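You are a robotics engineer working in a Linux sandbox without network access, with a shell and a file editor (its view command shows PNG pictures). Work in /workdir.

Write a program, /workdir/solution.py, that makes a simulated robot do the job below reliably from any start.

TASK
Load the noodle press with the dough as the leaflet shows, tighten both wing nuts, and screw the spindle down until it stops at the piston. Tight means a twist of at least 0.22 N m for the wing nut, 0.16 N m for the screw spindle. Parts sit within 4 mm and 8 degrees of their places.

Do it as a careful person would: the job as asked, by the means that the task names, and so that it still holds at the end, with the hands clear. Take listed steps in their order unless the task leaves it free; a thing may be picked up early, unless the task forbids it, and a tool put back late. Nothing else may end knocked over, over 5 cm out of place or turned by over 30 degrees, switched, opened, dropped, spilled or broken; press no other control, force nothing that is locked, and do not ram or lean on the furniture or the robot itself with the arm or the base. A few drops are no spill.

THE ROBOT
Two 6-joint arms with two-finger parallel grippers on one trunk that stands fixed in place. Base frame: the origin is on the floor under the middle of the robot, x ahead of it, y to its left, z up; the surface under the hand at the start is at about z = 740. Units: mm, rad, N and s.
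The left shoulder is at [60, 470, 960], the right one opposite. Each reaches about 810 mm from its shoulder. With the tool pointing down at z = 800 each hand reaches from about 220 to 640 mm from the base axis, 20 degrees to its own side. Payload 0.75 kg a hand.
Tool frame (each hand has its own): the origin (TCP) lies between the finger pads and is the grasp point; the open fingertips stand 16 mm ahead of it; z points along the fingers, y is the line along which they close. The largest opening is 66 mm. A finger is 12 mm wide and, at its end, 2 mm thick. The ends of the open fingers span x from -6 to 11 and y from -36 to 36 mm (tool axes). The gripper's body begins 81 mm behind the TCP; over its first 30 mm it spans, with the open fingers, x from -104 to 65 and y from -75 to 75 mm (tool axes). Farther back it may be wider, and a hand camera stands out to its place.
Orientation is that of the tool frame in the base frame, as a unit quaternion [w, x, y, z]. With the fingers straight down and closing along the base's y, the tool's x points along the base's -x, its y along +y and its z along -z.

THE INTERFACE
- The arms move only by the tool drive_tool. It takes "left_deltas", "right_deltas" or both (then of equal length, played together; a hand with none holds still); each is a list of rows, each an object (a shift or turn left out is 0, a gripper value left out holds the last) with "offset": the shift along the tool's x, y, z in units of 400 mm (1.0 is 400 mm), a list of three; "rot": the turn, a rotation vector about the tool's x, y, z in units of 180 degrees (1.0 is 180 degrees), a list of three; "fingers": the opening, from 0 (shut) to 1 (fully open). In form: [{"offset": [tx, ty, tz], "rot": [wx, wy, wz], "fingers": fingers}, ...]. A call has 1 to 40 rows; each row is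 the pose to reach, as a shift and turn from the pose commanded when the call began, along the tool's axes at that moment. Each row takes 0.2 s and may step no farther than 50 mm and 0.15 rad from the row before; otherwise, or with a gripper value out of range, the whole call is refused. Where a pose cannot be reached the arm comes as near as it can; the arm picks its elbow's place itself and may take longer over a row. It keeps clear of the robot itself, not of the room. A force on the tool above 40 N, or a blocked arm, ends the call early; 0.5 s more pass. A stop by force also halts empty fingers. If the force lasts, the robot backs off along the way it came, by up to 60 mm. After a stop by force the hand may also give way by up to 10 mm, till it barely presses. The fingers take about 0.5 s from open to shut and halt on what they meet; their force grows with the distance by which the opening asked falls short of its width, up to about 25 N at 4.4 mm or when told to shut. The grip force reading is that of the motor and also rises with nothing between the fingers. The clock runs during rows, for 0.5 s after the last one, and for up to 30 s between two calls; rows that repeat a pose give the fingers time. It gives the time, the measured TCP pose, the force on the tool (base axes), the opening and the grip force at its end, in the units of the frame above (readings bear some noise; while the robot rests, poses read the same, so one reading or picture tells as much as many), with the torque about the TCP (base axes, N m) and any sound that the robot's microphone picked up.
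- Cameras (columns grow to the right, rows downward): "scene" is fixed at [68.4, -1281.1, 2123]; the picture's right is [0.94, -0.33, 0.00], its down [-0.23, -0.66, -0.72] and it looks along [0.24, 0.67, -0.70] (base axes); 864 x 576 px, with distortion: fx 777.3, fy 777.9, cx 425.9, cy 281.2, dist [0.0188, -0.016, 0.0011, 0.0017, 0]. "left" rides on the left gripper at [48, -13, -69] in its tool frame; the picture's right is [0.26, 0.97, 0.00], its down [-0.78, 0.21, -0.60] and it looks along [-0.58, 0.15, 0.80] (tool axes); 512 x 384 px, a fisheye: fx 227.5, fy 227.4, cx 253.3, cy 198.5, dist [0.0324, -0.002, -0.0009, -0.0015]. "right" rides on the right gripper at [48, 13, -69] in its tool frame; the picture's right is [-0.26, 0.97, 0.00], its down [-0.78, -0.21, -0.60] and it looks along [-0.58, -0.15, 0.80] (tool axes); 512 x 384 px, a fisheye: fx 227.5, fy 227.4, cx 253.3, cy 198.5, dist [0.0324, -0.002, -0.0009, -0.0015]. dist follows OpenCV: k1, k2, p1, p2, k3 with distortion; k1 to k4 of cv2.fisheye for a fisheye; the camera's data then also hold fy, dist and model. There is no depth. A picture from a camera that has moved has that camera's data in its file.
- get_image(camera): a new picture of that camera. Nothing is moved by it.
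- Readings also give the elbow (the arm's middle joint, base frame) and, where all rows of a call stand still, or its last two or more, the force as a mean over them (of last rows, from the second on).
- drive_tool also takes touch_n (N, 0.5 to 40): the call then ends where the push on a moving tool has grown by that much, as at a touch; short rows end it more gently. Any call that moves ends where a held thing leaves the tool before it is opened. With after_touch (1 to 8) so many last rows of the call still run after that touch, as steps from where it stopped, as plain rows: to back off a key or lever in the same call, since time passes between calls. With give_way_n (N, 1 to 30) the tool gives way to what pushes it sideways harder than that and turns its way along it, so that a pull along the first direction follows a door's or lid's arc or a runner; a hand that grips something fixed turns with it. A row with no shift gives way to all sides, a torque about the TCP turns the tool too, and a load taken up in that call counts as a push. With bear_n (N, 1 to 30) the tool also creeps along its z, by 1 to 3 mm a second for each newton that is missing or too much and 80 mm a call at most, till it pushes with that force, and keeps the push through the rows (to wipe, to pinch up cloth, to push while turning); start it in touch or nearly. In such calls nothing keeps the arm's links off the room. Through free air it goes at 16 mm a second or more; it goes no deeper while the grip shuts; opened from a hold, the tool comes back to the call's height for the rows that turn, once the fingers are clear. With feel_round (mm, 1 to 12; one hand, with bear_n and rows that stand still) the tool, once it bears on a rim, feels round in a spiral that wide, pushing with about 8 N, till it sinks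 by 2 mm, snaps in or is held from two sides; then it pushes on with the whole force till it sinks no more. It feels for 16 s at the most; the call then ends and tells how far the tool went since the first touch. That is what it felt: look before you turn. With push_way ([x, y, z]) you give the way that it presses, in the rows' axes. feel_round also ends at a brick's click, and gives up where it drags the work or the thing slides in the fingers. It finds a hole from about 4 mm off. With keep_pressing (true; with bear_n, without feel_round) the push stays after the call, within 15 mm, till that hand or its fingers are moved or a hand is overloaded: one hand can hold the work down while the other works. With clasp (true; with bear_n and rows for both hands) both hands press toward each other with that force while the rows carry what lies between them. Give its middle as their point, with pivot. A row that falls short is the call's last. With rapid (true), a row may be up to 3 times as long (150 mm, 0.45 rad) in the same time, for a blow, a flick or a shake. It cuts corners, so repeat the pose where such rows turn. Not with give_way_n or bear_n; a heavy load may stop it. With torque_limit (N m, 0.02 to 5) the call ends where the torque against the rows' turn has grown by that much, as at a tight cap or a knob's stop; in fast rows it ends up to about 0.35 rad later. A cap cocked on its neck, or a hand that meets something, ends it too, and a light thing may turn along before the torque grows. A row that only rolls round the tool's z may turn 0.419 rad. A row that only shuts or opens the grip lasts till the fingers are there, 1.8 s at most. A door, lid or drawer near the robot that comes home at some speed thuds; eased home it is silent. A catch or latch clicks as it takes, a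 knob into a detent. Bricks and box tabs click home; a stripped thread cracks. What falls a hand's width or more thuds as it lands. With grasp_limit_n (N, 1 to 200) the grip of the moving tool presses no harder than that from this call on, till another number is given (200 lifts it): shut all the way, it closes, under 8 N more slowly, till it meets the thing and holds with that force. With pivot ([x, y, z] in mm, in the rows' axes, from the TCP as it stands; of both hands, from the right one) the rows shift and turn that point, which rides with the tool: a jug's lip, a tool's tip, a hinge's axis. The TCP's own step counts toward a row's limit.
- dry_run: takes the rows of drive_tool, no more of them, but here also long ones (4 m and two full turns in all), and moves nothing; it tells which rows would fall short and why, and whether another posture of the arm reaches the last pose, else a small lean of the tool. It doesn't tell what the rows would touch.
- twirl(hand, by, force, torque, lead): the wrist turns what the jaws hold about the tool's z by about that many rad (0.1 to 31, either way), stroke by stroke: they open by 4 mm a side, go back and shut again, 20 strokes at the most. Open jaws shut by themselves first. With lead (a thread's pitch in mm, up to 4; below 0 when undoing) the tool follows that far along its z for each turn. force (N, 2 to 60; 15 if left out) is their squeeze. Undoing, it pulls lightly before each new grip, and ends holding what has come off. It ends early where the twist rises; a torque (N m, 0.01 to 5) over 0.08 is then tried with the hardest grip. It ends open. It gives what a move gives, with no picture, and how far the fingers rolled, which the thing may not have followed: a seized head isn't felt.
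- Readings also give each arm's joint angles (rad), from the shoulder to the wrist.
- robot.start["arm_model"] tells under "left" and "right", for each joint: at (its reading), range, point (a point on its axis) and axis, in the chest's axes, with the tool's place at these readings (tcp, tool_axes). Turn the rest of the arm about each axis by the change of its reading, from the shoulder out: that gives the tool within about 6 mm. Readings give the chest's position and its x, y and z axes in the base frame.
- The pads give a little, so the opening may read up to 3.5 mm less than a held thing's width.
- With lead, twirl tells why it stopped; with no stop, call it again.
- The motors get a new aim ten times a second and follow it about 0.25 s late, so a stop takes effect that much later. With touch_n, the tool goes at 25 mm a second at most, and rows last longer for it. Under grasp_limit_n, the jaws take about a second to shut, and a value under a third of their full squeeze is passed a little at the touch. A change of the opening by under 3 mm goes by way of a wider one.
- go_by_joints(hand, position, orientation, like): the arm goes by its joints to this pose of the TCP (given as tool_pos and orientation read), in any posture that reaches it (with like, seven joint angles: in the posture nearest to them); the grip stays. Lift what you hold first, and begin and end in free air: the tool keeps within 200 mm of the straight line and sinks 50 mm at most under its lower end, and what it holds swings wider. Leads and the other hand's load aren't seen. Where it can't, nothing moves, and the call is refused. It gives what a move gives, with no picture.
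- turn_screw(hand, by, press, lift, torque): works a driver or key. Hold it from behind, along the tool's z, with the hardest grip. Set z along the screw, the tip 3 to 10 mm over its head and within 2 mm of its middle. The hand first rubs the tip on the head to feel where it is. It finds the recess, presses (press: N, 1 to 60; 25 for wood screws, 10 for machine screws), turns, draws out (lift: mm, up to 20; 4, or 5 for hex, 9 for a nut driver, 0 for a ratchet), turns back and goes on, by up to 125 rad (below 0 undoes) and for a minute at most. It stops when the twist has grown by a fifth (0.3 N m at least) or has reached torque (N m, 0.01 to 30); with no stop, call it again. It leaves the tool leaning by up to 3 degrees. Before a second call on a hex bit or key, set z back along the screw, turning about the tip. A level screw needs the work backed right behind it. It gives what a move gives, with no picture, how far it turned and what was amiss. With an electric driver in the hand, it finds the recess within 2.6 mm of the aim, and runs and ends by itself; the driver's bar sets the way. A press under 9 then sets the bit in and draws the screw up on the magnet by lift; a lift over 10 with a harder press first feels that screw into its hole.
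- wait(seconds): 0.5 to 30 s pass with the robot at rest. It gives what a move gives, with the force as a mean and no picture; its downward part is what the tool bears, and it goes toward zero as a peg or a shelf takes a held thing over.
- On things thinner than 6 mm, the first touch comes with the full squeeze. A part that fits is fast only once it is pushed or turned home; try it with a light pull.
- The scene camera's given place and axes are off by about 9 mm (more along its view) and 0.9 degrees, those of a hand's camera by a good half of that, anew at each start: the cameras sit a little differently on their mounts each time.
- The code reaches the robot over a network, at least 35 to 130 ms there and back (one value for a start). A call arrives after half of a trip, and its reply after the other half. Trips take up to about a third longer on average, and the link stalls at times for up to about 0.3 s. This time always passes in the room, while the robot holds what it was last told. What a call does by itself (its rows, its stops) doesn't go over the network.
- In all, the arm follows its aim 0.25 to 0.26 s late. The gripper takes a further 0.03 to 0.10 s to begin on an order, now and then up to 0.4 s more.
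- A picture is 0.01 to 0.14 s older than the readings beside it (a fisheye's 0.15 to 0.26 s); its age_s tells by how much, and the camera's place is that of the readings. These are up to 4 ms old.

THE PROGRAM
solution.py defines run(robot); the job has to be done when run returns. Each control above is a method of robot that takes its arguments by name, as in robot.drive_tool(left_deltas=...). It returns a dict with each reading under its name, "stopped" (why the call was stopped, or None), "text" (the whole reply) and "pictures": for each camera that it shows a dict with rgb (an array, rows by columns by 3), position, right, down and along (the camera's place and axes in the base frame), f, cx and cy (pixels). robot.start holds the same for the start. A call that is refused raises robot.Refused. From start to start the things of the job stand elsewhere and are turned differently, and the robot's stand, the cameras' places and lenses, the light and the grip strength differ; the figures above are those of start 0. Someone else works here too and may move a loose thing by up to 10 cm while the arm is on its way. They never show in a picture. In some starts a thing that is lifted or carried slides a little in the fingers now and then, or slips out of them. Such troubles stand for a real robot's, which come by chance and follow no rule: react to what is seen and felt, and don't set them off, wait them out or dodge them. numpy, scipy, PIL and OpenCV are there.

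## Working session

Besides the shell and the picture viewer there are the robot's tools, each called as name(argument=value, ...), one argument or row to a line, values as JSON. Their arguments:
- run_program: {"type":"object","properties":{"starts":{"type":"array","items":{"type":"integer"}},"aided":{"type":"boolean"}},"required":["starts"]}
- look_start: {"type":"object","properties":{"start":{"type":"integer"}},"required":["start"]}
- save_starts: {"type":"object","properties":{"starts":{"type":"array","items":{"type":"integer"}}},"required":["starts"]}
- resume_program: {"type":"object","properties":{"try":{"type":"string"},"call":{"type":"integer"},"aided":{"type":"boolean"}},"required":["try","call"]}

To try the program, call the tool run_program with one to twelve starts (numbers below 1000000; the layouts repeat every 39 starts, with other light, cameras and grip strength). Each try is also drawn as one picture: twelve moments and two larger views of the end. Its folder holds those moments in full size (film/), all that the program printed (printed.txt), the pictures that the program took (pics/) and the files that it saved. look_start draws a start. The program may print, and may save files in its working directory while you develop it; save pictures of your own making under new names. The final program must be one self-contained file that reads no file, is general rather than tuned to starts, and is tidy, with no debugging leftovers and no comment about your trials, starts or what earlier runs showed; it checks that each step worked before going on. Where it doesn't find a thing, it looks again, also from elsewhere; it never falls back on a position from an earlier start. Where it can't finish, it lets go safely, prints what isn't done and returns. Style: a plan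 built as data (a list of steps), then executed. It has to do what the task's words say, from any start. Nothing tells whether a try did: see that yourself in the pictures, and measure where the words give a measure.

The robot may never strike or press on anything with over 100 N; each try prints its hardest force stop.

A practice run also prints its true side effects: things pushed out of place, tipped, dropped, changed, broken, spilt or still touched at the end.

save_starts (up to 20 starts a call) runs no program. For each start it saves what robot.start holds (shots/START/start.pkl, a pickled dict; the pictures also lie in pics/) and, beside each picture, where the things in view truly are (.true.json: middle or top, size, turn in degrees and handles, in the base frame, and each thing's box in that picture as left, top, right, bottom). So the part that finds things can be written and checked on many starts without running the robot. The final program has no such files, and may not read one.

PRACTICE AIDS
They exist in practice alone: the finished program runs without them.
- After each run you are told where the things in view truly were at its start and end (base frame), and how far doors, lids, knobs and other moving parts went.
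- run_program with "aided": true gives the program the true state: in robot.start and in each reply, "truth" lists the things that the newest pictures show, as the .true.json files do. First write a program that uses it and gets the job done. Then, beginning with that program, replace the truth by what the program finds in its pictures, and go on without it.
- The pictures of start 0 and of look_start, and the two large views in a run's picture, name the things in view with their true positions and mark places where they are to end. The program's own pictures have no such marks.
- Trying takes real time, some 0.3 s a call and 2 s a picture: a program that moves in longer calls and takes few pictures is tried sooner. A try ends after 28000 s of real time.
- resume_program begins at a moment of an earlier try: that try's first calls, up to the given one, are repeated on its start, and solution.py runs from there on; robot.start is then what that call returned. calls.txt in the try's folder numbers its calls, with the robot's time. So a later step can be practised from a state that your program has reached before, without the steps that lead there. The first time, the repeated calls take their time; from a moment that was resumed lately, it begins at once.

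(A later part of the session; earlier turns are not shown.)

```bash
cd /workdir && cat plan.py
```

```text
from geo import *
from kin import *
from parts import *
from arm import *


# ---------------------------------------------------------------- room to move

PLATE = box(IRON, (-500, -640, 0), (197, 640, 862))
TENT = Hull(DOUGH, [(x, y, z) for y in (-212, 212) for x, z in ((-98, 0), (75, 268), (100, 0))])
AMPLE, RISE = 12.0, 35.0


@functools.lru_cache(None)
def hand_shape(hand, width):
    """The gripper with its camera and the wrist behind it: the faces of each convex piece, and points on their edges."""
    y = -13 * SIDE[hand]
    solids = [solid for solid in fingers_shape(width) if isinstance(solid, Hull)][::2]
    solids += [box(FINGER, (-27, k * (width / 2 + 7), -80), (28, k * (width / 2 + 27), -41)) for k in (-1, 1)]
    solids += [box(FINGER, low, high) for low, high in (
        ((-25, -75, -105), (25, 75, -76)), ((25, y - 15, -98), (66, y + 15, -72)),
        ((-38, -38, -235), (38, 38, -85)), ((-113, -25, -145), (-35, 25, -97)))]
    firsts = np.cumsum([0] + [len(solid.faces) for solid in solids[:-1]])
    return np.vstack([solid.faces for solid in solids]), firsts, skin(solids, 40.0)


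def comfort(hand, pose, far=597.0):
    """How easily an arm holds a pose: zero at best, and very low where it can't."""
    q, span = np.abs(joints_for(hand, pose)), stretch(hand, pose)
    if not (215 < span < far and q[3] < 2.72 and 0.25 < q[4] < 2.1 and q[5] < 2.72):
        return -999.0
    return -0.7 * q[3] - 0.2 * q[5] - max(0.0, span - 560) / 15


class Room:
    """All that a hand has to keep clear of."""

    def __init__(self, things, *skip):
        self.points = np.vstack([-1e3 * Z] + [carry(pose, SKINS[kind_of(name)]) for name, pose in things.items()
                                              if name not in skip + ('leaflet',)])
        self.tree = cKDTree(self.points)
        self.walls = [PLATE.faces] + ([TENT.faces @ inverse(things['leaflet'])] if 'leaflet' in things else [])

    def off_walls(self, points):
        return min((points @ faces[:, :3].T + faces[:, 3]).max(axis=1).min() for faces in self.walls)

    def round(self, points, far=30.0):
        """How near some points come to anything but the table."""
        return min(self.tree.query(points, distance_upper_bound=far)[0].min(), self.off_walls(points), far)

    def round_hand(self, hand, pose, width):
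        """How near the gripper and the forearm come to anything; the fingertips may come close to the table."""
        faces, firsts, edges = hand_shape(hand, round(width))
        points = carry(inverse(pose), self.points)
        points = points[(points[:, 2] < 40) & (np.abs(points[:, 1]) < 100) & (np.abs(points[:, 0] + 25) < 115)]
        depths = np.maximum.reduceat(points @ faces[:, :3].T + faces[:, 3], firsts, axis=1)
        elbow, wrist = chain(hand, joints_for(hand, pose))[1][2:4]
        outer = carry(pose, edges)
        return min(depths.min(initial=25.0), self.off_walls(outer), self.round(np.linspace(wrist, elbow, 8), 70.0) - 42,
                   (outer[:, 2] - TABLE + 10 * (edges[:, 2] > 0)).min())

    def merit(self, hand, poses, width):
        """How good some poses are to pass through, by the least room and the least comfort among them."""
        ease = min(comfort(hand, pose, 601) for pose in poses)
        return ease if ease < -99 else ease / 2 + min([AMPLE] + [self.round_hand(hand, pose, width) for pose in poses])


def eased(poses, shift=38.0, spin=0.125):
    """Where along a list of poses, from 0 to 1, the rows lie that start and end gently."""
    steps = np.array([gap(b, a) for a, b in zip(poses, poses[1:])])
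    cost = np.maximum(np.linalg.norm(steps[:, :3], axis=1) / shift, np.linalg.norm(steps[:, 3:], axis=1) / spin)
    run = np.r_[0, np.cumsum(cost + 1e-6)]
    count = np.arange(1, math.ceil(run[-1]) + 4)
    speed = np.minimum(np.minimum(count, count[::-1]), 3)
    return np.interp(np.cumsum(speed) / speed.sum() * run[-1], run, np.linspace(0, 1, len(poses)))


ARCHES = sorted(itertools.product((0, 50, 110, 190, 300), (0, 110, 240), (0, 130)), key=sum)


def arch(hand, start, end, height, back, inward):
    """Rows along a curve in the joints' space that bulges up, back along the tool, and in toward the shoulder."""
    top = max(start[2, 3], end[2, 3]) + height
    handles = [nudge(pose, shift_of(min(top - pose[2, 3], 2.5 * height) * Z - back * pose[:3, 2]
                                    - inward * unit((pose[:3, 3] - shoulder(hand)) * [1, 1, 0]))) for pose in (start, end)]
    knots = np.array([joints_for(hand, pose) for pose in (start, *handles, end)])

    def along(times):
        return [chain(hand, np.array([(1 - t) ** 3, 3 * t * (1 - t) ** 2, 3 * t * t * (1 - t), t ** 3]) @ knots)[0] for t in times]

    return along(eased(along(np.linspace(0, 1, 25))))


def plan_route(room, hand, start, end, width, load=None):
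    """Rows along a low arch that leaves room for the hand and for the points of its load, slower where it is tight."""
    def room_at(pose):
        q, points = np.abs(joints_for(hand, pose)), None if load is None else carry(pose, load)
        free = np.inf if load is None else min(room.round(points), points[:, 2].min() - TABLE)
        return min(free, room.round_hand(hand, pose, width)) - 99 * (q[4] < 0.12 or max(q[3], q[5]) > 2.9)

    ends, best = [(pose, min(room_at(pose), 8.0)) for pose in (start, end)], (-np.inf, None, None, None)
    for bulge in ARCHES:
        if -sum(bulge) / 70 < best[0]:
            break
        poses = arch(hand, start, end, *bulge)
        frees = [room_at(pose) for pose in poses]
        needs = [min(22.0, *(free - 1 + 0.12 * np.linalg.norm(gap(pose, other)[:3]) for other, free in ends)) for pose in poses]
        spare = min(np.subtract(frees, needs))
        best = max(best, (min(spare, 0) - sum(bulge) / 70, spare, poses, frees), key=lambda entry: entry[0])
    _, spare, poses, frees = best
    if spare < -12:
        raise Trouble('no clear way for the %s hand' % hand)
    return [row for a, b, free in zip([start] + poses, poses, frees) for row in between(a, b, rows_needed(a, b, max(2 * free - 10, 10), 1))]


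def viewpoints(room, hand, place, distance=160.0):
    """Poses from which a hand's camera sees a place, each from another side."""
    toward, poses = bearing(hand, place), []
    for swing, aside in ((0, 0), (1.3, -0.7), (-1.3, 0.7)):
        for lean, back in itertools.product(np.arange(0.2, 1.0, 0.1), (distance, distance + 60, distance + 120)):
            pose = pointing(place, toward + swing, lean, toward + aside) @ frame(-Z * back)
            if comfort(hand, pose) > -99 and room.round_hand(hand, pose, OPEN) > 22:
                poses.append(pose)
                break
    return poses


# ---------------------------------------------------------------- how each part is held, and where it goes

Grip = namedtuple('Grip', 'tips ahead width opening release force ways leans floor crosswise', defaults=((-63, 63), 1.0, False))
GRIPS = {
    'disc': Grip(-3, 11.5, 53, 66, 63, 200, 24, (-63, 35)),
    'barrel': Grip(50, 8, 53.6, 66, 62, 200, 24),
    'dough': Grip(29, 8, 44, 62, 53, 15, 24),
    'piston': Grip(27, 8, 17.8, 42, 28, 200, 24),
    'bar': Grip(2, 11, 25, 46, 38, 200, 2),
    'nut': Grip(3, 10, 17.7, 40, 34, 200, 2),
    'spindle': Grip(68, 6, 18, 44, 34, 200, 2),
}
FALLEN_GRIPS = {
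    'disc': GRIPS['disc']._replace(floor=-1.5),
    **{kind: GRIPS[kind]._replace(leans=(-77, 77)) for kind in ('barrel', 'dough', 'piston')},
    'nut': Grip(9, 10, 39, 56, 52, 15, 2, (-77, 77), 0.0, True),
    'spindle': Grip(33, 8, 12, 34, 28, 200, 2, (-77, 77), 1.0, True),
}

Seat = namedtuple('Seat', 'on y entry release rest play yaws')
ANY_YAW = np.radians(np.arange(-180, 180, 10))
SEATS = {
    'disc': Seat('stand', 0, RING_TOP, RING_TOP + 4.5, LEDGE, 1.2, ANY_YAW),
    'barrel': Seat('stand', 0, RING_TOP, 85.5, 87, 0.9, ANY_YAW),
    'dough': Seat('barrel', 0, 157, 138, 87, 2.5, ANY_YAW),
    'piston': Seat('barrel', 0, 157, 134, 132, 0.9, ANY_YAW),
    'bar': Seat('stand', 0, STUD_TOP, SHOULDER - 0.5, SHOULDER, 0.9, np.radians([-90, 90])),
    'nut 1': Seat('stand', STUD_SPACING, STUD_TOP, 201, 202, 0.8, np.radians([-120, -90, -60])),
    'nut 2': Seat('stand', -STUD_SPACING, STUD_TOP, 201, 202, 0.8, np.radians([60, 90, 120])),
    'spindle': Seat('bar', 0, 201, 187, 188, 1.0, ANY_YAW),
}
Carry = namedtuple('Carry', 'merit hand grip turn grasp yaw', defaults=[None] * 5)


def pinch(tips, ahead, lean, side=0.0, pad=4.0):
    """The tool's pose on a thing's axis: fingertips at that height, closing along y, leant about y and then about x."""
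    axes = turn(X * side) @ pointing((0, 0, 0), 0, lean)[:3, :3]
    lowest = min((axes @ [x, 0, 15.3])[2] for x in (-1, 9))
    return frame(Z * (tips - lowest + 14 * abs(side)) - axes @ [pad, 0, ahead] * [1, 1, 0], axes)


def off_table(pose, floor):
    """The tool's pose, raised as far as its fingertips need to be that high over the table."""
    return lifted(pose, max(0.0, TABLE + floor - carry(pose, [(-1, 0, 15.3), (9, 0, 15.3)])[:, 2].min()))


def seat_pose(things, name, height, yaw):
    """A part's pose at that height over its seat."""
    stand, seat = things['stand'], SEATS[name]
    x, y, _ = carry(inverse(stand), things[seat.on][:3, 3])
    return stand @ upright(x, y + seat.y, height, yaw)


def plan_put(room, things, name, hand, grip, hold):
    """The best turn of a held part on its seat, after its merit."""
    seat = SEATS[name]
    heights = seat.release + 6, seat.release + RISE, seat.entry + 25
    return max((room.merit(hand, [seat_pose(things, name, height, yaw) @ inverse(hold) for height in heights],
                           grip.release), yaw) for yaw in seat.yaws)


def like_turns(name, ways, fallen):
    """The turns that leave a part as it looks: about its axis, and end over end for a fallen barrel or roll."""
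    turns = [upright(0, 0, 0, 2 * math.pi * k / ways) for k in range(ways)]
    if fallen and name in ('barrel', 'dough'):
        turns += [frame(Z * SHAPES[name][0].length, turn(X * math.pi)) @ spin for spin in turns]
    return turns


def plan_carry(things, name, least=-6.0, hands=tuple(SIDE), to_seat=True):
    """The hand and the grasp that leave the most room where a part is taken and where it goes, with the least lean."""
    fallen, room, best = has_fallen(name, things[name]), Room(things, name), Carry(least)
    grip = (FALLEN_GRIPS if fallen else GRIPS)[kind_of(name)]
    turns = like_turns(name, grip.ways, fallen)
    leans = [(abs(lean) / 12 + 1.5 * (lean > 10) + abs(side) / 2.5, math.radians(lean), math.radians(side))
             for lean in range(grip.leans[0], grip.leans[1] + 1, 7)
             for side in ((0, -6, 6, -12, 12) if grip.ways == 2 and not fallen else (0,))]
    for (cost, lean, side), hand in itertools.product(sorted(leans), hands):
        if AMPLE - cost < best.merit + 0.5:
            break
        grasp = upright(0, 0, 0, grip.crosswise * math.pi / 2) @ pinch(grip.tips, grip.ahead, lean, side)
        takes = [off_table(things[name] @ like @ grasp, grip.floor) for like in turns]
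        merits = np.array([room.merit(hand, [pose, lifted(pose, RISE)], grip.opening)
                           if pose[2, 2] < -0.3 and abs(pose[2, 1]) < 0.25 + 0.15 * grip.crosswise else -999 for pose in takes])
        if merits.max() - cost > best.merit:
            merit, yaw = plan_put(room, things, name, hand, grip, inverse(grasp)) if to_seat else (AMPLE, 0.0)
            roll = joints_for(hand, seat_pose(things, name, SEATS[name].entry, yaw) @ grasp)[5]
            k = np.argmax(merits - [0.5 * abs(joints_for(hand, pose)[5] - roll) + 20 * fallen * abs(pose[2, 1]) for pose in takes])
            best = max(best, Carry(min(merit, merits[k]) - cost, hand, grip, turns[k], grasp, yaw), key=lambda plan: plan.merit)
    return best


# ---------------------------------------------------------------- sliding the press

POST_OPENING, BACK_OFF = 38.0, 45.0


def slide_path(corners, pace=12.0):
    """The stand's poses from corner to corner, a row for each."""
    return [pose for a, b in zip(corners, corners[1:]) for pose in between(a, b, rows_needed(a, b, pace, 0.05))]


def with_stand_at(things, riders, pose):
    moved = pose @ inverse(things['stand'])
    return {name: moved @ place if name == 'stand' or name in riders else place for name, place in things.items()}


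def plan_post_grasp(things, riders, hand, corners):
    """The best grasp on a hand's post for the whole way, in the stand's frame, after its merit."""
    side, best = SIDE[hand], (-99.0, None)
    path = corners[:1] + slide_path(corners, 60.0)
    rooms = [Room(with_stand_at(things, riders, pose)) for pose in path]
    for height, lean, heading in itertools.product((135, 120), (-40, -55, -70, 40, 55, 70), range(35, 111, 15)):
        yaw = math.radians(-side * heading + 180 * (lean < 0))
        grasp = upright(0, side * STUD_SPACING, 0, yaw) @ pinch(height, 6, math.radians(lean))
        merit = np.inf
        for k, (room, pose) in enumerate(zip(rooms, path)):
            backs = (0, BACK_OFF) if k in (0, len(path) - 1) else (0,)
            merit = min(merit, room.merit(hand, [pose @ grasp @ frame(-Z * back) for back in backs], POST_OPENING))
            if merit <= best[0]:
                break
        best = max(best, (merit, grasp), key=lambda entry: entry[0])
    return best


def ways_between(start, goal):
    """The stand's ways to a goal, as lists of corners: straight, or round one corner."""
    return ([start, goal], [start, upright(goal[0, 3], start[1, 3], TABLE, yaw_of(start)), goal],
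            [start, upright(start[0, 3], goal[1, 3], TABLE, yaw_of(goal)), goal])


def swept(corners):
    """Points of the stand's lower part all along a way."""
    legs = SKINS['stand'][SKINS['stand'][:, 2] < 100][::3]
    return np.vstack([carry(pose, legs) for pose in slide_path(corners)[1:] + corners[-1:]])


def in_the_way(things, names, corners):
    """Those of the named things that the stand would come too near on its way."""
    points, first = swept(corners), carry(corners[0], SKINS['stand'])
    rooms = {name: Room({name: things[name]}) for name in names}
    return [name for name, room in rooms.items() if room.round(points) < min(14.0, room.round(first) - 1)]


def plan_holds(things, riders, corners):
    """Each hand's grasp for sliding the stand along a way, or None."""
    grasps = {hand: plan_post_grasp(things, riders, hand, corners) for hand in SIDE}
    return {hand: grasp for hand, (_, grasp) in grasps.items()} if all(merit > 2 for merit, _ in grasps.values()) else None


def in_screwing_reach(stand, slack=0.0):
    """Whether the right hand, pointing straight down, reaches both studs and well over the spindle."""
    spots = carry(stand, [(0, STUD_SPACING, 245), (0, -STUD_SPACING, 245), (0, 0, 305)])
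    return all(380 < stretch('right', pointing(spot, 0)) < 592 + slack for spot in spots)


def spots_round(start, edge, far_x, far_y, far_turn):
    """Places for the stand with all feet on the table; the nearest first."""
    steps = lattice((shift_of(X), far_x, far_x // 10 + 1), (shift_of(Y), far_y, far_y // 10 + 1),
                    (spin_of(Z), far_turn, round(8 * far_turn) + 1))
    spots = (nudge(start, step) for step in sorted(steps, key=lambda step: np.linalg.norm(step[:2]) + 60 * abs(step[5])))
    return (spot for spot in spots if carry(spot, SKINS['stand'])[:, 0].min() > edge + 18)


SMALL_PARTS = ('bar', 'nut 1', 'nut 2')


def plan_work_spot(things, riders, edge):
    """The way to a place where the rest can be fitted, and the small parts that have to be set aside for it."""
    others, best = [name for name in things if name != 'stand' and name not in riders], (np.inf, None, None)
    spots = filter(in_screwing_reach, spots_round(things['stand'], edge, 260, 300, 0.25))
    for count, spot in enumerate(itertools.islice(spots, 40)):
        if count > best[0]:
            break
        layout = with_stand_at(things, riders, spot)
        ways = [(in_the_way(things, others, corners), corners) for corners in ways_between(things['stand'], spot)]
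        ways = [(blockers, corners) for blockers, corners in ways if set(blockers) <= set(SMALL_PARTS)]
        if not ways:
            continue
        blockers, corners = min(ways, key=lambda way: len(way[0]))
        if count + 20 * len(blockers) >= best[0]:
            continue
        for name in SMALL_PARTS:
            if name not in blockers and plan_carry(layout, name, 4.0).hand is None:
                blockers.append(name)
            layout[name] = seat_pose(layout, name, SEATS[name].rest, math.pi / 2)
        cost = count + 20 * len(blockers) + 4 * max(0.0, 6 - plan_carry(layout, 'spindle').merit)
        if cost < best[0] and plan_holds({name: things[name] for name in things if name not in blockers}, riders, corners):
            best = (cost, corners, blockers)
    return best[1:]


def plan_disc_spot(things, edge):
    """The shortest way of the empty stand to a place where the disc can be laid in, or None."""
    start, others = things['stand'], [name for name in things if name != 'stand']
    for spot in itertools.islice(spots_round(start, edge, 100, 100, 0.5), 1, 250):
        if (not in_the_way(things, others, [start, spot]) and plan_carry({**things, 'stand': spot}, 'disc', 1.0).hand
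                and plan_holds(things, (), [start, spot])):
            return [start, spot]
    return None


def free_places(things, name, hand, hold, edge, aside, keep_off=None):
    """Where a held part can be stood on the table, nearest to that far aside first, each with the tool's pose for it.

    The piston may be let go aslant, since it rocks upright on its wide foot.
    """
    room, points = Room(things, name), SKINS[kind_of(name)]
    taken = cKDTree(np.vstack([room.points] + ([] if keep_off is None else [keep_off])) * [1, 1, 0])
    for step in sorted(lattice((shift_of(X), 210, 15), (shift_of(Y), 210, 15)), key=np.linalg.norm):
        for yaw, slant in itertools.product(np.radians(range(-150, 180, 60)), (0, 0.3, -0.3) if name == 'piston' else (0,)):
            place = upright(370 + step[0], aside * SIDE[hand] + step[1], TABLE, yaw)
            pose, outline = place @ frame(axes=turn(hold[1, :3] * slant)), carry(place, points)
            tool = lifted(pose, TABLE - carry(pose, points)[:, 2].min()) @ inverse(hold)
            if (outline[:, 0].min() > max(edge + 40, 270) and np.abs(outline[:, 1]).max() < 540 and room.off_walls(outline) > 50
                    and taken.query(outline * [1, 1, 0])[0].min() > 45 and room.merit(hand, [tool, lifted(tool, RISE)], OPEN) > 6):
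                yield place, tool
                break
```

```bash
cd /workdir && cat job.py
```

```text
from geo import *
from kin import *
from est import *
from parts import *
from arm import *
from find import *
from world import *
from plan import *


# ---------------------------------------------------------------- the job

# Places of the left hand for a look over the table (x, y, z, yaw, lean); the right hand mirrors them.
SURVEY = ((330, 330, 1050, 0, 0), (540, 330, 1045, 0, 0.25), (470, 130, 1045, 1.05, 0.2),
          (430, 170, 1045, -0.17, 0.2), (340, 120, 1050, -0.26, 0), (430, 90, 1050, -1.48, 0.1))
TO_FIND = ('barrel', 'dough', 'disc', 'spindle', 'block', 'bar', 'piston', 'saucer', 'leaflet', 'nut 1', 'nut 2')
MOST_LEAD = np.array([8, 8, 0, 0, 0, 0.14])
OFFSETS = lattice((shift_of(X), 4, 33), (shift_of(Y), 4, 33))[:, :3]

Thread = namedtuple('Thread', 'pitch tips leeway opening lift end twist')
THREADS = {'nut': Thread(1.25, 200.0, 2.3, 52, 0, 195, 0.37), 'spindle': Thread(1.75, 254, 4.0, 44, 33, 177, 0.28)}
STROKE_END, WRIST_END = 1.1, 2.9


def other(hand):
    return 'left' if hand == 'right' else 'right'


def rest_pose(hand):
    return pointing((330, 380 * SIDE[hand], 1050), 0)


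class Job:
    def __init__(self, robot):
        self.told = {hand: inverse(read_pose(robot.start, hand)) @ Picture(robot.start['pictures'][hand]).told for hand in SIDE}
        self.estimate = Estimate(self.told)
        self.body, self.world = Body(robot, self.estimate), World(self.estimate)
        self.resting, self.tight, self.home = set(), set(), None

    # ------------------------------------------------------------ moving

    def room(self):
        return Room(self.world.obstacles())

    def route(self, hand, end):
        world, body = self.world, self.body
        load = carry(world.hold, SKINS[kind_of(world.held)]) if world.hand == hand else None
        body.arms[hand].trim[:] = 0
        if body.arms[hand].adrift:
            body.anchor(hand)
        self.resting.discard(hand)
        body.follow({hand: plan_route(self.room(), hand, body.aimed(hand), end, body.width(hand), load) + [end]})

    def rest(self, hand):
        if hand not in self.resting:
            self.route(hand, rest_pose(hand))
            self.resting.add(hand)

    def travel(self, hand, end):
        self.rest(other(hand))
        self.route(hand, end)

    def open(self, hand, opening=OPEN):
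        if abs(self.body.width(hand) - opening) > 2:
            self.body.grip([hand], opening)

    def rise(self, hand, height=RISE):
        self.body.line(hand, lifted(self.body.aimed(hand), height), 9.0)

    # ------------------------------------------------------------ looking

    def find_cameras(self):
        """See where each hand's camera sits, from the fingers wide open and half shut."""
        body = self.body
        body.grip(SIDE, 32)
        narrow = {hand: body.look(hand) for hand in SIDE}
        body.grip(SIDE, OPEN)
        for hand in SIDE:
            wide = body.look(hand) if self.resting else body.first_views[hand]
            mount, share = find_mount([wide, narrow[hand]], inverse(self.told[hand]))
            if share < SURE:
                self.clear()
                raise Trouble('the fingers of the %s hand are not to be made out' % hand)
            self.estimate.set_mount(hand, mount)

    def views_from(self, hand, poses):
        views = []
        for pose in poses:
            self.travel(hand, pose)
            self.open(hand)
            views.append(self.body.look(hand))
        return views

    def overview(self, shift=(0, 0, 0)):
        return [view for hand, side in SIDE.items() for view in self.views_from(hand, [
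            pointing(np.array([x, side * y, z]) + shift, side * yaw, lean, bearing(hand, (x, side * y)))
            for x, y, z, yaw, lean in SURVEY])]

    def find_stand(self, views):
        world, count = self.world, len(SURVEY)
        if not any(world.find('stand', [views[k]], views) for k in (count - 1, -1, 3, count + 3)):
            raise Trouble('the stand is not to be seen')
        for view in world.best_views(views, 'stand')[:9]:
            world.sight(view, 'stand')

    def survey(self):
        """Look over the table, learn the arms' errors from the stand, and find all the things."""
        world = self.world
        self.clear()
        views = self.overview((-30, 0, 20) if world.slots else (0, 0, 0))
        self.find_stand(views)
        self.home = world.slots['stand']
        world.edge = table_edge(world.sights(views, 'stand'), world.at('stand')[0, 3] - 70)
        for name in TO_FIND:
            world.find(name, views)
        for name in SEATS:
            self.locate(name)

    def locate(self, name):
        """Look for a thing that is missing: first round where it was last seen, then all over the table."""
        world = self.world
        if name in world.things():
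            return
        if name in world.last_seen and name != 'stand':
            place = np.r_[world.last_seen[name][:2, 3], TABLE]
            hand = min(SIDE, key=lambda hand: np.linalg.norm(place - shoulder(hand)))
            if world.find(name, self.views_from(hand, viewpoints(self.room(), hand, place, 220.0))):
                return
        views = self.overview((-20, 0, 30))
        if name == 'stand':
            self.find_stand(views)
        elif not world.find(name, views):
            raise Trouble('the %s is not to be seen' % name)

    def confirm(self, view, name, shift):
        """Take in where a thing on the table is now; it is lost if it isn't near its last place."""
        world, pose = self.world, self.world.at(name)
        for doubt in (shift, 3 * shift):
            world.expect_at(name, pose, doubt, doubt / (100 if name == 'stand' else 40))
            if world.sight(view, name) > SURE:
                return
        world.lose(name)

    def check_hold(self, view):
        if not self.world.sight_held(view):
            raise Trouble('the %s is not to be made out in the fingers' % self.world.held)

    def line_up(self, hand):
        view = self.body.look(hand)
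        if self.world.hand == hand:
            self.check_hold(view)
        if self.world.shown(view, 'stand') > 60:
            self.confirm(view, 'stand', 1.5)
        return view

    def vantage(self, hand, pose):
        """A pose over the press; or one beside it, if from there the fingers and their load hide less of the stand."""
        def shown(option):
            return world.shown(self.body.imagine(hand, option), 'stand')

        world, room = self.world, self.room()
        if shown(pose) > 85:
            return pose
        ways = [k * way for way in (pose[:3, 1], np.cross(pose[:3, 1], Z)) for k in (-45, 45)]
        return max([pose] + [option for option in (nudge(pose, shift_of(way + 15 * Z)) for way in ways)
                             if room.merit(hand, [option], self.body.width(hand)) > 7
                             and room.round(carry(option @ world.hold, SKINS[kind_of(world.held)])) > 12], key=shown)

    # ------------------------------------------------------------ taking and placing

    def take(self, name, plan):
        """Take a part up from where it lies."""
        world, body, hand, grip = self.world, self.body, plan.hand, plan.grip
        if hand is None:
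            raise Trouble('there is no room to take hold of the ' + name)
        pose = world.at(name) @ plan.turn
        world.riders.pop(name, None)
        world.expect_at(name, pose, 1, 0.001)

        def target():
            return off_table(world.at(name) @ plan.grasp, grip.floor)

        self.travel(hand, lifted(target(), RISE))
        self.open(hand, grip.opening)
        self.confirm(body.look(hand), name, 3.5)
        body.settle(hand, target(), 2.5, 2.0, RISE - 5)
        self.confirm(body.look(hand), name, 1.5)
        miss = gap(body.tool(hand), target())
        if math.hypot(*miss[:2]) > 2.2 or abs(miss[2]) > 1.8:
            body.settle(hand, target(), 1.8, 1.5)
        hold = inverse(body.tool(hand)) @ world.at(name)
        body.grip([hand], 0, grip.force)
        if not grip.width - 5 < body.width(hand) < grip.width + 3:
            body.grip([hand], grip.opening)
            world.lose(name)
        hold[1, 3] -= carry(hold, Z * (grip.tips + 5))[1]
        world.take_hold(hand, name, grip, hold)
        self.rise(hand)
        self.check_hold(body.look(hand))

    def fetch(self, name):
        """Take a part so that it can be fitted. If no hand can, move the stand, or stand the part up on a better place."""
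        world = self.world
        self.locate(name)
        plan = plan_carry(world.things(), name)
        if plan.hand is None and name == 'disc' and (corners := plan_disc_spot(world.things(), world.edge)):
            self.slide(corners)
            plan = plan_carry(world.things(), name)
        elif plan.hand is None or (kind_of(name) == 'nut' and plan.grip.crosswise):
            self.take(name, plan_carry(world.things(), name, to_seat=False))
            self.set_down()
            plan = plan_carry(world.things(), name)
        self.take(name, plan)

    def let_go(self):
        """Open the fingers and draw them off; gives the hand and where the part was let go."""
        world, body, hand, grip = self.world, self.body, self.world.hand, self.world.grip
        pose = body.tool(hand) @ world.hold
        body.grip([hand], grip.release)
        if body.width(hand) < (grip.width + grip.release) / 2:
            body.grip([hand], 0, grip.force)
            raise Trouble('the fingers have no room to open')
        world.hand = world.held = None
        return hand, pose

    def set_down(self, keep_off=None):
        """Stand the held part on the table: well aside of some points, or else where it can be taken to be fitted."""
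        world, hand, name, things = self.world, self.world.hand, self.world.held, self.world.things()
        places = list(itertools.islice(free_places(
            world.obstacles(), name, hand, world.hold, world.edge, 200 if keep_off is None else 400, keep_off), 25))
        if not places:
            raise Trouble('there is no free place for the ' + name)
        place, tool = next((entry for entry in places if keep_off is None and SEATS[name].on in things
                            and plan_carry({**things, name: entry[0]}, name, 2.0).hand), places[0])
        pose = tool @ world.hold
        self.travel(hand, lifted(tool, RISE))
        world.sight_held(self.body.look(hand))
        self.body.settle(hand, lifted(pose, -1) @ inverse(world.hold), 6.0, 2.5, RISE - 5)
        self.let_go()
        world.expect_at(name, place, 2, 0.05)
        self.rise(hand)
        self.confirm(self.body.look(hand), name, 2.5)

    def insert(self, name):
        """Bring the held part over its seat and lower it in; where it stands on the rim, lift it and try beside."""
        world, body, hand, seat = self.world, self.body, self.world.hand, SEATS[name]
        planned = world.hold
        merit, yaw = plan_put(self.room(), world.things(), name, hand, world.grip, planned)
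        if merit < -2:
            raise Trouble('the %s is held so that it cannot be fitted' % name)

        def part(height, aside=0 * Z):
            slip = 0 if name == 'bar' else yaw_of(inverse(planned) @ world.hold)
            return nudge(seat_pose(world.things(), name, height, yaw + slip), shift_of(aside))

        def tool(height, aside=0 * Z):
            return part(height, aside) @ inverse(world.hold)

        over = tool(seat.entry + 25)
        lookout = self.vantage(hand, over)
        self.travel(hand, lookout)
        self.line_up(hand)
        if lookout is not over:
            self.travel(hand, tool(seat.entry + 25))
        above, bias, spread = max(seat.entry, seat.release) + 9, np.zeros(3), np.linalg.norm(OFFSETS, axis=1)
        chance = np.exp(-(spread / 0.8) ** 2 / 2) + 0.04 * np.exp(-(spread / 2.5) ** 2 / 2)
        for count in range(18):
            if count % 3 == 0:
                body.alight(hand, tool(above))
                body.learn(hand, 0.5 if count == 0 else 0.2)
                self.line_up(hand)
            if seat.release > seat.entry:
                body.settle(hand, tool(seat.release), 0.7, 1.3)
                return
            aim = OFFSETS[cv2.GaussianBlur(chance.reshape(33, 33), (0, 0), 2.5).argmax()]
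            body.alight(hand, tool(seat.entry - 6.5, aim + bias), 15.0)
            reached = gap(body.tool(hand) @ world.hold, part(seat.entry))[:3]
            if reached[2] < -2.5:
                self.check_hold(body.look(hand))
                pose = body.tool(hand) @ world.hold
                if gap(pose, part(seat.entry))[2] < -2.5 and tilt_of(pose) < 0.1:
                    body.line(hand, tool(seat.release, aim + bias), 5.0)
                    return
            chance *= 1 - 0.85 * (np.linalg.norm(OFFSETS - reached * [1, 1, 0], axis=1) < seat.play)
            bias += 0.4 * (aim - reached) * [1, 1, 0]
            body.line(hand, lifted(body.aimed(hand), 15.0))
        raise Trouble('the %s does not go in' % name)

    def on_seat(self, name, height, like):
        """A part's pose in the stand's frame when it is at that height on its seat, turned as in a given pose."""
        back = inverse(self.world.at('stand'))
        return back @ seat_pose(self.world.things(), name, height, yaw_of(back @ like))

    def sits(self, name, view, height):
        """Whether a view shows a part on its seat at about that height."""
        world, seat = self.world, SEATS[name]
        spin = 0.001 if name in ROUND else 0.005 if name == 'bar' else 0.08
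        if not world.sight_rider(view, name, spin):
            return False
        pose, want = world.riders[name], self.on_seat(name, height, world.at(name))
        miss = gap(pose, want)
        if math.hypot(*miss[:2]) > seat.play + 2 or abs(miss[2]) > 3.5 or tilt_of(pose) > (0.25 if seat.rest > 185 else 0.1):
            return False
        if seat.rest < 185:
            world.riders[name] = nudge(want, shift_of(np.clip(miss[:3], -seat.play, seat.play) * [1, 1, 0]))
        return True

    def check_seat(self, name, height):
        """See that a part sits on its seat: from where the last hand is, else from other sides."""
        world, expected = self.world, self.world.riders[name]
        hand = 'right' if 'left' in self.resting else 'left'
        for pose in [None] + viewpoints(self.room(), hand, world.at(name)[:3, 3], 110.0):
            if pose is not None:
                self.travel(hand, pose)
                self.open(hand)
            world.riders[name] = expected
            if self.sits(name, self.line_up(hand), height):
                return
        if world.riders[name] is expected:
            world.lose(name)
        raise Misplaced('the %s does not sit right' % name)

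    def load(self, name):
        """Bring a part to its seat on the press."""
        world, seat = self.world, SEATS[name]
        self.locate('stand')
        if name in world.riders:
            with contextlib.suppress(Misplaced):
                return self.check_seat(name, seat.rest)
        if world.held != name:
            self.fetch(name)
        self.insert(name)
        hand, pose = self.let_go()
        world.riders[name] = self.on_seat(name, seat.rest, pose)
        self.rise(hand)
        self.check_seat(name, seat.rest)

    # ------------------------------------------------------------ sliding the press

    def slide(self, corners):
        """Take the stand by both posts and slide it along a way, bearing most of its weight."""
        world, body = self.world, self.body
        grasps = plan_holds(world.things(), world.riders, corners)
        if grasps is None:
            raise Trouble('there is no room to take hold of the stand')
        for hand in SIDE:
            self.rest(hand)
            self.open(hand, POST_OPENING)
        for hand in SIDE:
            self.route(hand, world.at('stand') @ grasps[hand] @ frame(-Z * BACK_OFF))
            self.line_up(hand)
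            body.line(hand, world.at('stand') @ grasps[hand], 9.0)
        corners = [world.at('stand'), *corners[1:]]
        body.grip(SIDE, 0)
        posts = {hand: carry(inverse(body.tool(hand)) @ corners[0], (0, side * STUD_SPACING, 135)) for hand, side in SIDE.items()}

        def felt():
            left, right = (carry(body.tool(hand), posts[hand]) for hand in SIDE)
            return upright(*(left + right)[:2] / 2, TABLE, math.atan2(right[0] - left[0], left[1] - right[1]))

        def pull(poses):
            body.follow({hand: [pose @ grasps[hand] for pose in poses + poses[-1:]] for hand in SIDE})

        try:
            if not all(9 < body.width(hand) < 17 for hand in SIDE):
                raise Trouble('the fingers have missed a post')
            borne, lead = [lifted(pose, 6) for pose in corners], np.zeros(6)
            pull(slide_path(corners[:1] + borne[:1], 3.0) + slide_path(borne))
            for _ in range(4):
                miss = gap(felt(), corners[-1])
                if (math.hypot(*miss[:2]) < 2.5 and abs(miss[5]) < 0.035) or max(map(body.force, SIDE)) > 19:
                    break
                lead = np.clip(lead - np.clip(0.8 * miss, -MOST_LEAD / 2, MOST_LEAD / 2), -MOST_LEAD, MOST_LEAD)
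                pull([nudge(borne[-1], lead)] * 2)
            pull([lifted(nudge(corners[-1], lead * height / 6), height) for height in (4, 2, 0)])
        finally:
            world.expect_at('stand', felt(), 3, 0.04)
            body.grip(SIDE, POST_OPENING)
            body.follow({hand: between(body.aimed(hand), body.aimed(hand) @ frame(-Z * BACK_OFF), 5) for hand in SIDE})
        for hand in SIDE:
            self.confirm(body.look(hand), 'stand', 3.0)

    def draw_near(self):
        """Slide the press to where the right hand can stand upright over the screws."""
        world = self.world
        self.locate('stand')
        if in_screwing_reach(world.at('stand'), 4.0):
            return
        corners, blockers = plan_work_spot(world.things(), world.riders, world.edge)
        if corners is None:
            raise Trouble('there is no free place for the press within reach')
        for name in blockers:
            if world.held != name:
                self.locate(name)
                self.take(name, plan_carry(world.things(), name, hands=['right'], to_seat=False))
            self.set_down(swept(corners))
        self.slide(corners)
        if not in_screwing_reach(world.at('stand'), 4.0):
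            raise Trouble('the press is not yet within reach')

    def push_home(self):
        """Slide the press back to where it stood."""
        world = self.world
        self.locate('stand')
        for slack in (4, 6, 15):
            home, things = self.estimate.pose(self.home), world.things()
            miss = gap(things['stand'], home)
            if math.hypot(*miss[:2]) < slack and abs(miss[5]) < slack / 60:
                return
            others = [name for name in world.slots if name != 'stand']
            self.slide(min(ways_between(things['stand'], home), key=lambda corners: len(in_the_way(things, others, corners))))

    # ------------------------------------------------------------ screwing

    def wrist(self):
        return read_joints(self.body.reply, 'right')[5]

    def twist(self):
        return self.body.reply['right_wrist_torque'][2]

    def tighten(self, thread, idle):
        """Turn on in small steps with the hardest grip; gives whether the twist has become enough."""
        body = self.body
        body.grip(['right'], 0)
        while self.wrist() < WRIST_END:
            short = idle + thread.twist - self.twist()
            if short < 0:
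                body.roll('right', -0.02)
                return True
            body.roll('right', float(np.clip(short / 2, 0.03, 0.12)))
        return False

    def screw_grasp(self, name, leaning=False):
        """The right hand's pose on the hub of a part, upright on its thread or leaning as seen, to begin a stroke."""
        part, tips = self.world.at(name), TABLE + THREADS[kind_of(name)].tips
        x, y, _ = carry(part, Z * (tips + 8 - part[2, 3])) if leaning else seat_pose(self.world.things(), name, 0, 0)[:3, 3]
        poses = [upright(x, y, tips, yaw_of(part) + half) @ pinch(0, 0, 0, pad=0.5) for half in (0, math.pi)]
        best_start = STROKE_END - 0.75 * math.pi + self.estimate.offsets('right')[5]
        return min(poses, key=lambda pose: abs(joints_for('right', pose)[5] - best_start))

    def stroke(self, name, idles):
        """Grip a part's hub and turn it to the end of a stroke, or till it is tight; gives whether it is."""
        world, body, thread, first = self.world, self.body, THREADS[kind_of(name)], len(idles) == 1
        grasp = self.screw_grasp(name, first)
        miss = gap(body.tool('right'), grasp)
        if math.hypot(*miss[:2]) > 1.7 or abs(miss[2]) > thread.leeway or abs(miss[5]) > 0.25:
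            body.settle('right', grasp, 1.2, 0.7 * thread.leeway, max(miss[2] - 4, 10))
        body.grip(['right'], 0, 15)
        if not 13 < body.width('right') < 22:
            raise Trouble('the fingers have missed the ' + name)
        if np.linalg.norm(gap(grasp, self.screw_grasp(name))[:2]) > 1.5:
            body.line('right', self.screw_grasp(name))
        start, before, tight = self.wrist(), world.at(name), False
        if body.roll('right', STROKE_END - start, torque_limit=0.12):
            tight = self.tighten(thread, np.median(idles))
        else:
            idles.append(self.twist())
        turned = self.wrist() - start
        height = before[2, 3] - TABLE - thread.pitch * turned / (2 * math.pi)
        world.riders[name] = self.on_seat(name, height, nudge(before, spin_of(-turned * Z)))
        body.grip(['right'], thread.opening)
        return tight

    def screw(self, name):
        """Turn a part down its thread in half turns until it is tight."""
        world, body, hand, thread, idles = self.world, self.body, 'right', THREADS[kind_of(name)], [0.1]
        self.locate('stand')
        if name not in world.riders:
            self.load(name)
        elif name in self.tight:
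            with contextlib.suppress(Misplaced):
                return self.check_seat(name, thread.end)
        self.travel(hand, lifted(self.screw_grasp(name), 35))
        self.open(hand, thread.opening)
        for count in range(26):
            if (count == 0 or count % 3 == 1) and not world.sight_rider(self.line_up(hand), name, 0.08):
                world.lose(name)
            if self.stroke(name, idles):
                self.tight.add(name)
                self.rise(hand)
                return self.check_seat(name, thread.end)
            if thread.lift or gap(body.tool(hand), self.screw_grasp(name))[2] < -thread.leeway:
                self.rise(hand, max(thread.lift, 10))
            body.roll(hand, joints_for(hand, self.screw_grasp(name))[5] - joints_for(hand, body.aimed(hand))[5])
        raise Trouble('the %s does not become tight' % name)

    # ------------------------------------------------------------ ending and mending

    def clear(self):
        for hand in SIDE:
            self.rest(hand)

    def recover(self, trouble):
        """Take the hands off the work after a step has gone wrong, and note what has been let fall."""
        world, body = self.world, self.body
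        if world.held and (isinstance(trouble, Slipped) or body.width(world.hand) < world.grip.width - 7):
            name, pose = world.held, body.tool(world.hand) @ world.hold
            world.last_seen[name], world.hand, world.held = upright(*pose[:2, 3], TABLE, yaw_of(pose)), None, None
            with contextlib.suppress(KeyError, Misplaced):
                seated = self.on_seat(name, SEATS[name].rest, pose)
                if np.linalg.norm(gap(world.at('stand') @ seated, pose)[:2]) < 10:
                    world.riders[name] = seated
        for hand in SIDE.keys() - self.resting:
            if world.hand != hand and (body.reply[hand + '_finger_force'] > 5 or body.width(hand) < 25):
                body.grip([hand], min(max(body.width(hand) + 12, 34), OPEN))
            if body.aimed(hand)[2, 3] < 1010:
                self.rise(hand, 25.0)

    def attempt(self, action, *arguments):
        """Do a step, with several tries; gives the last trouble if it can't be done."""
        trouble = None
        for count in range(7):
            try:
                if trouble:
                    self.recover(trouble)
                    if self.world.held and count > 1:
                        self.set_down()
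                action(self, *arguments)
                return None
            except (Trouble, self.body.robot.Refused) as new:
                trouble = new
        return trouble

    def give_up(self):
        if self.world.held:
            self.set_down()
        self.clear()


PLAN = [
    ('find where the cameras sit on the hands', Job.find_cameras),
    ('find the press and its parts', Job.survey),
    ('lay the disc in the ring', Job.load, 'disc'),
    ('stand the barrel on the disc', Job.load, 'barrel'),
    ('put the dough into the barrel', Job.load, 'dough'),
    ('set the piston on the dough', Job.load, 'piston'),
    ('slide the press within reach for screwing', Job.draw_near),
    ('lay the bridge bar on the posts', Job.load, 'bar'),
    ('set the first wing nut on its stud', Job.load, 'nut 1'),
    ('tighten the first wing nut', Job.screw, 'nut 1'),
    ('set the second wing nut on its stud', Job.load, 'nut 2'),
    ('tighten the second wing nut', Job.screw, 'nut 2'),
    ('set the spindle into the bar', Job.load, 'spindle'),
    ('screw the spindle down to the piston', Job.screw, 'spindle'),
    ('slide the press back to its place', Job.push_home),
    ('take the hands clear', Job.clear),
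]


def run(robot):
    job = Job(robot)
    for number, (words, *step) in enumerate(PLAN):
        trouble = job.attempt(*step)
        if trouble:
            job.attempt(Job.give_up)
            print('Could not %s: %s.' % (words, trouble))
            print('Not done: %s.' % '; '.join(words for words, *_ in PLAN[number:]))
            return
    print('The press is loaded, and the wing nuts and the spindle are tight.')
```

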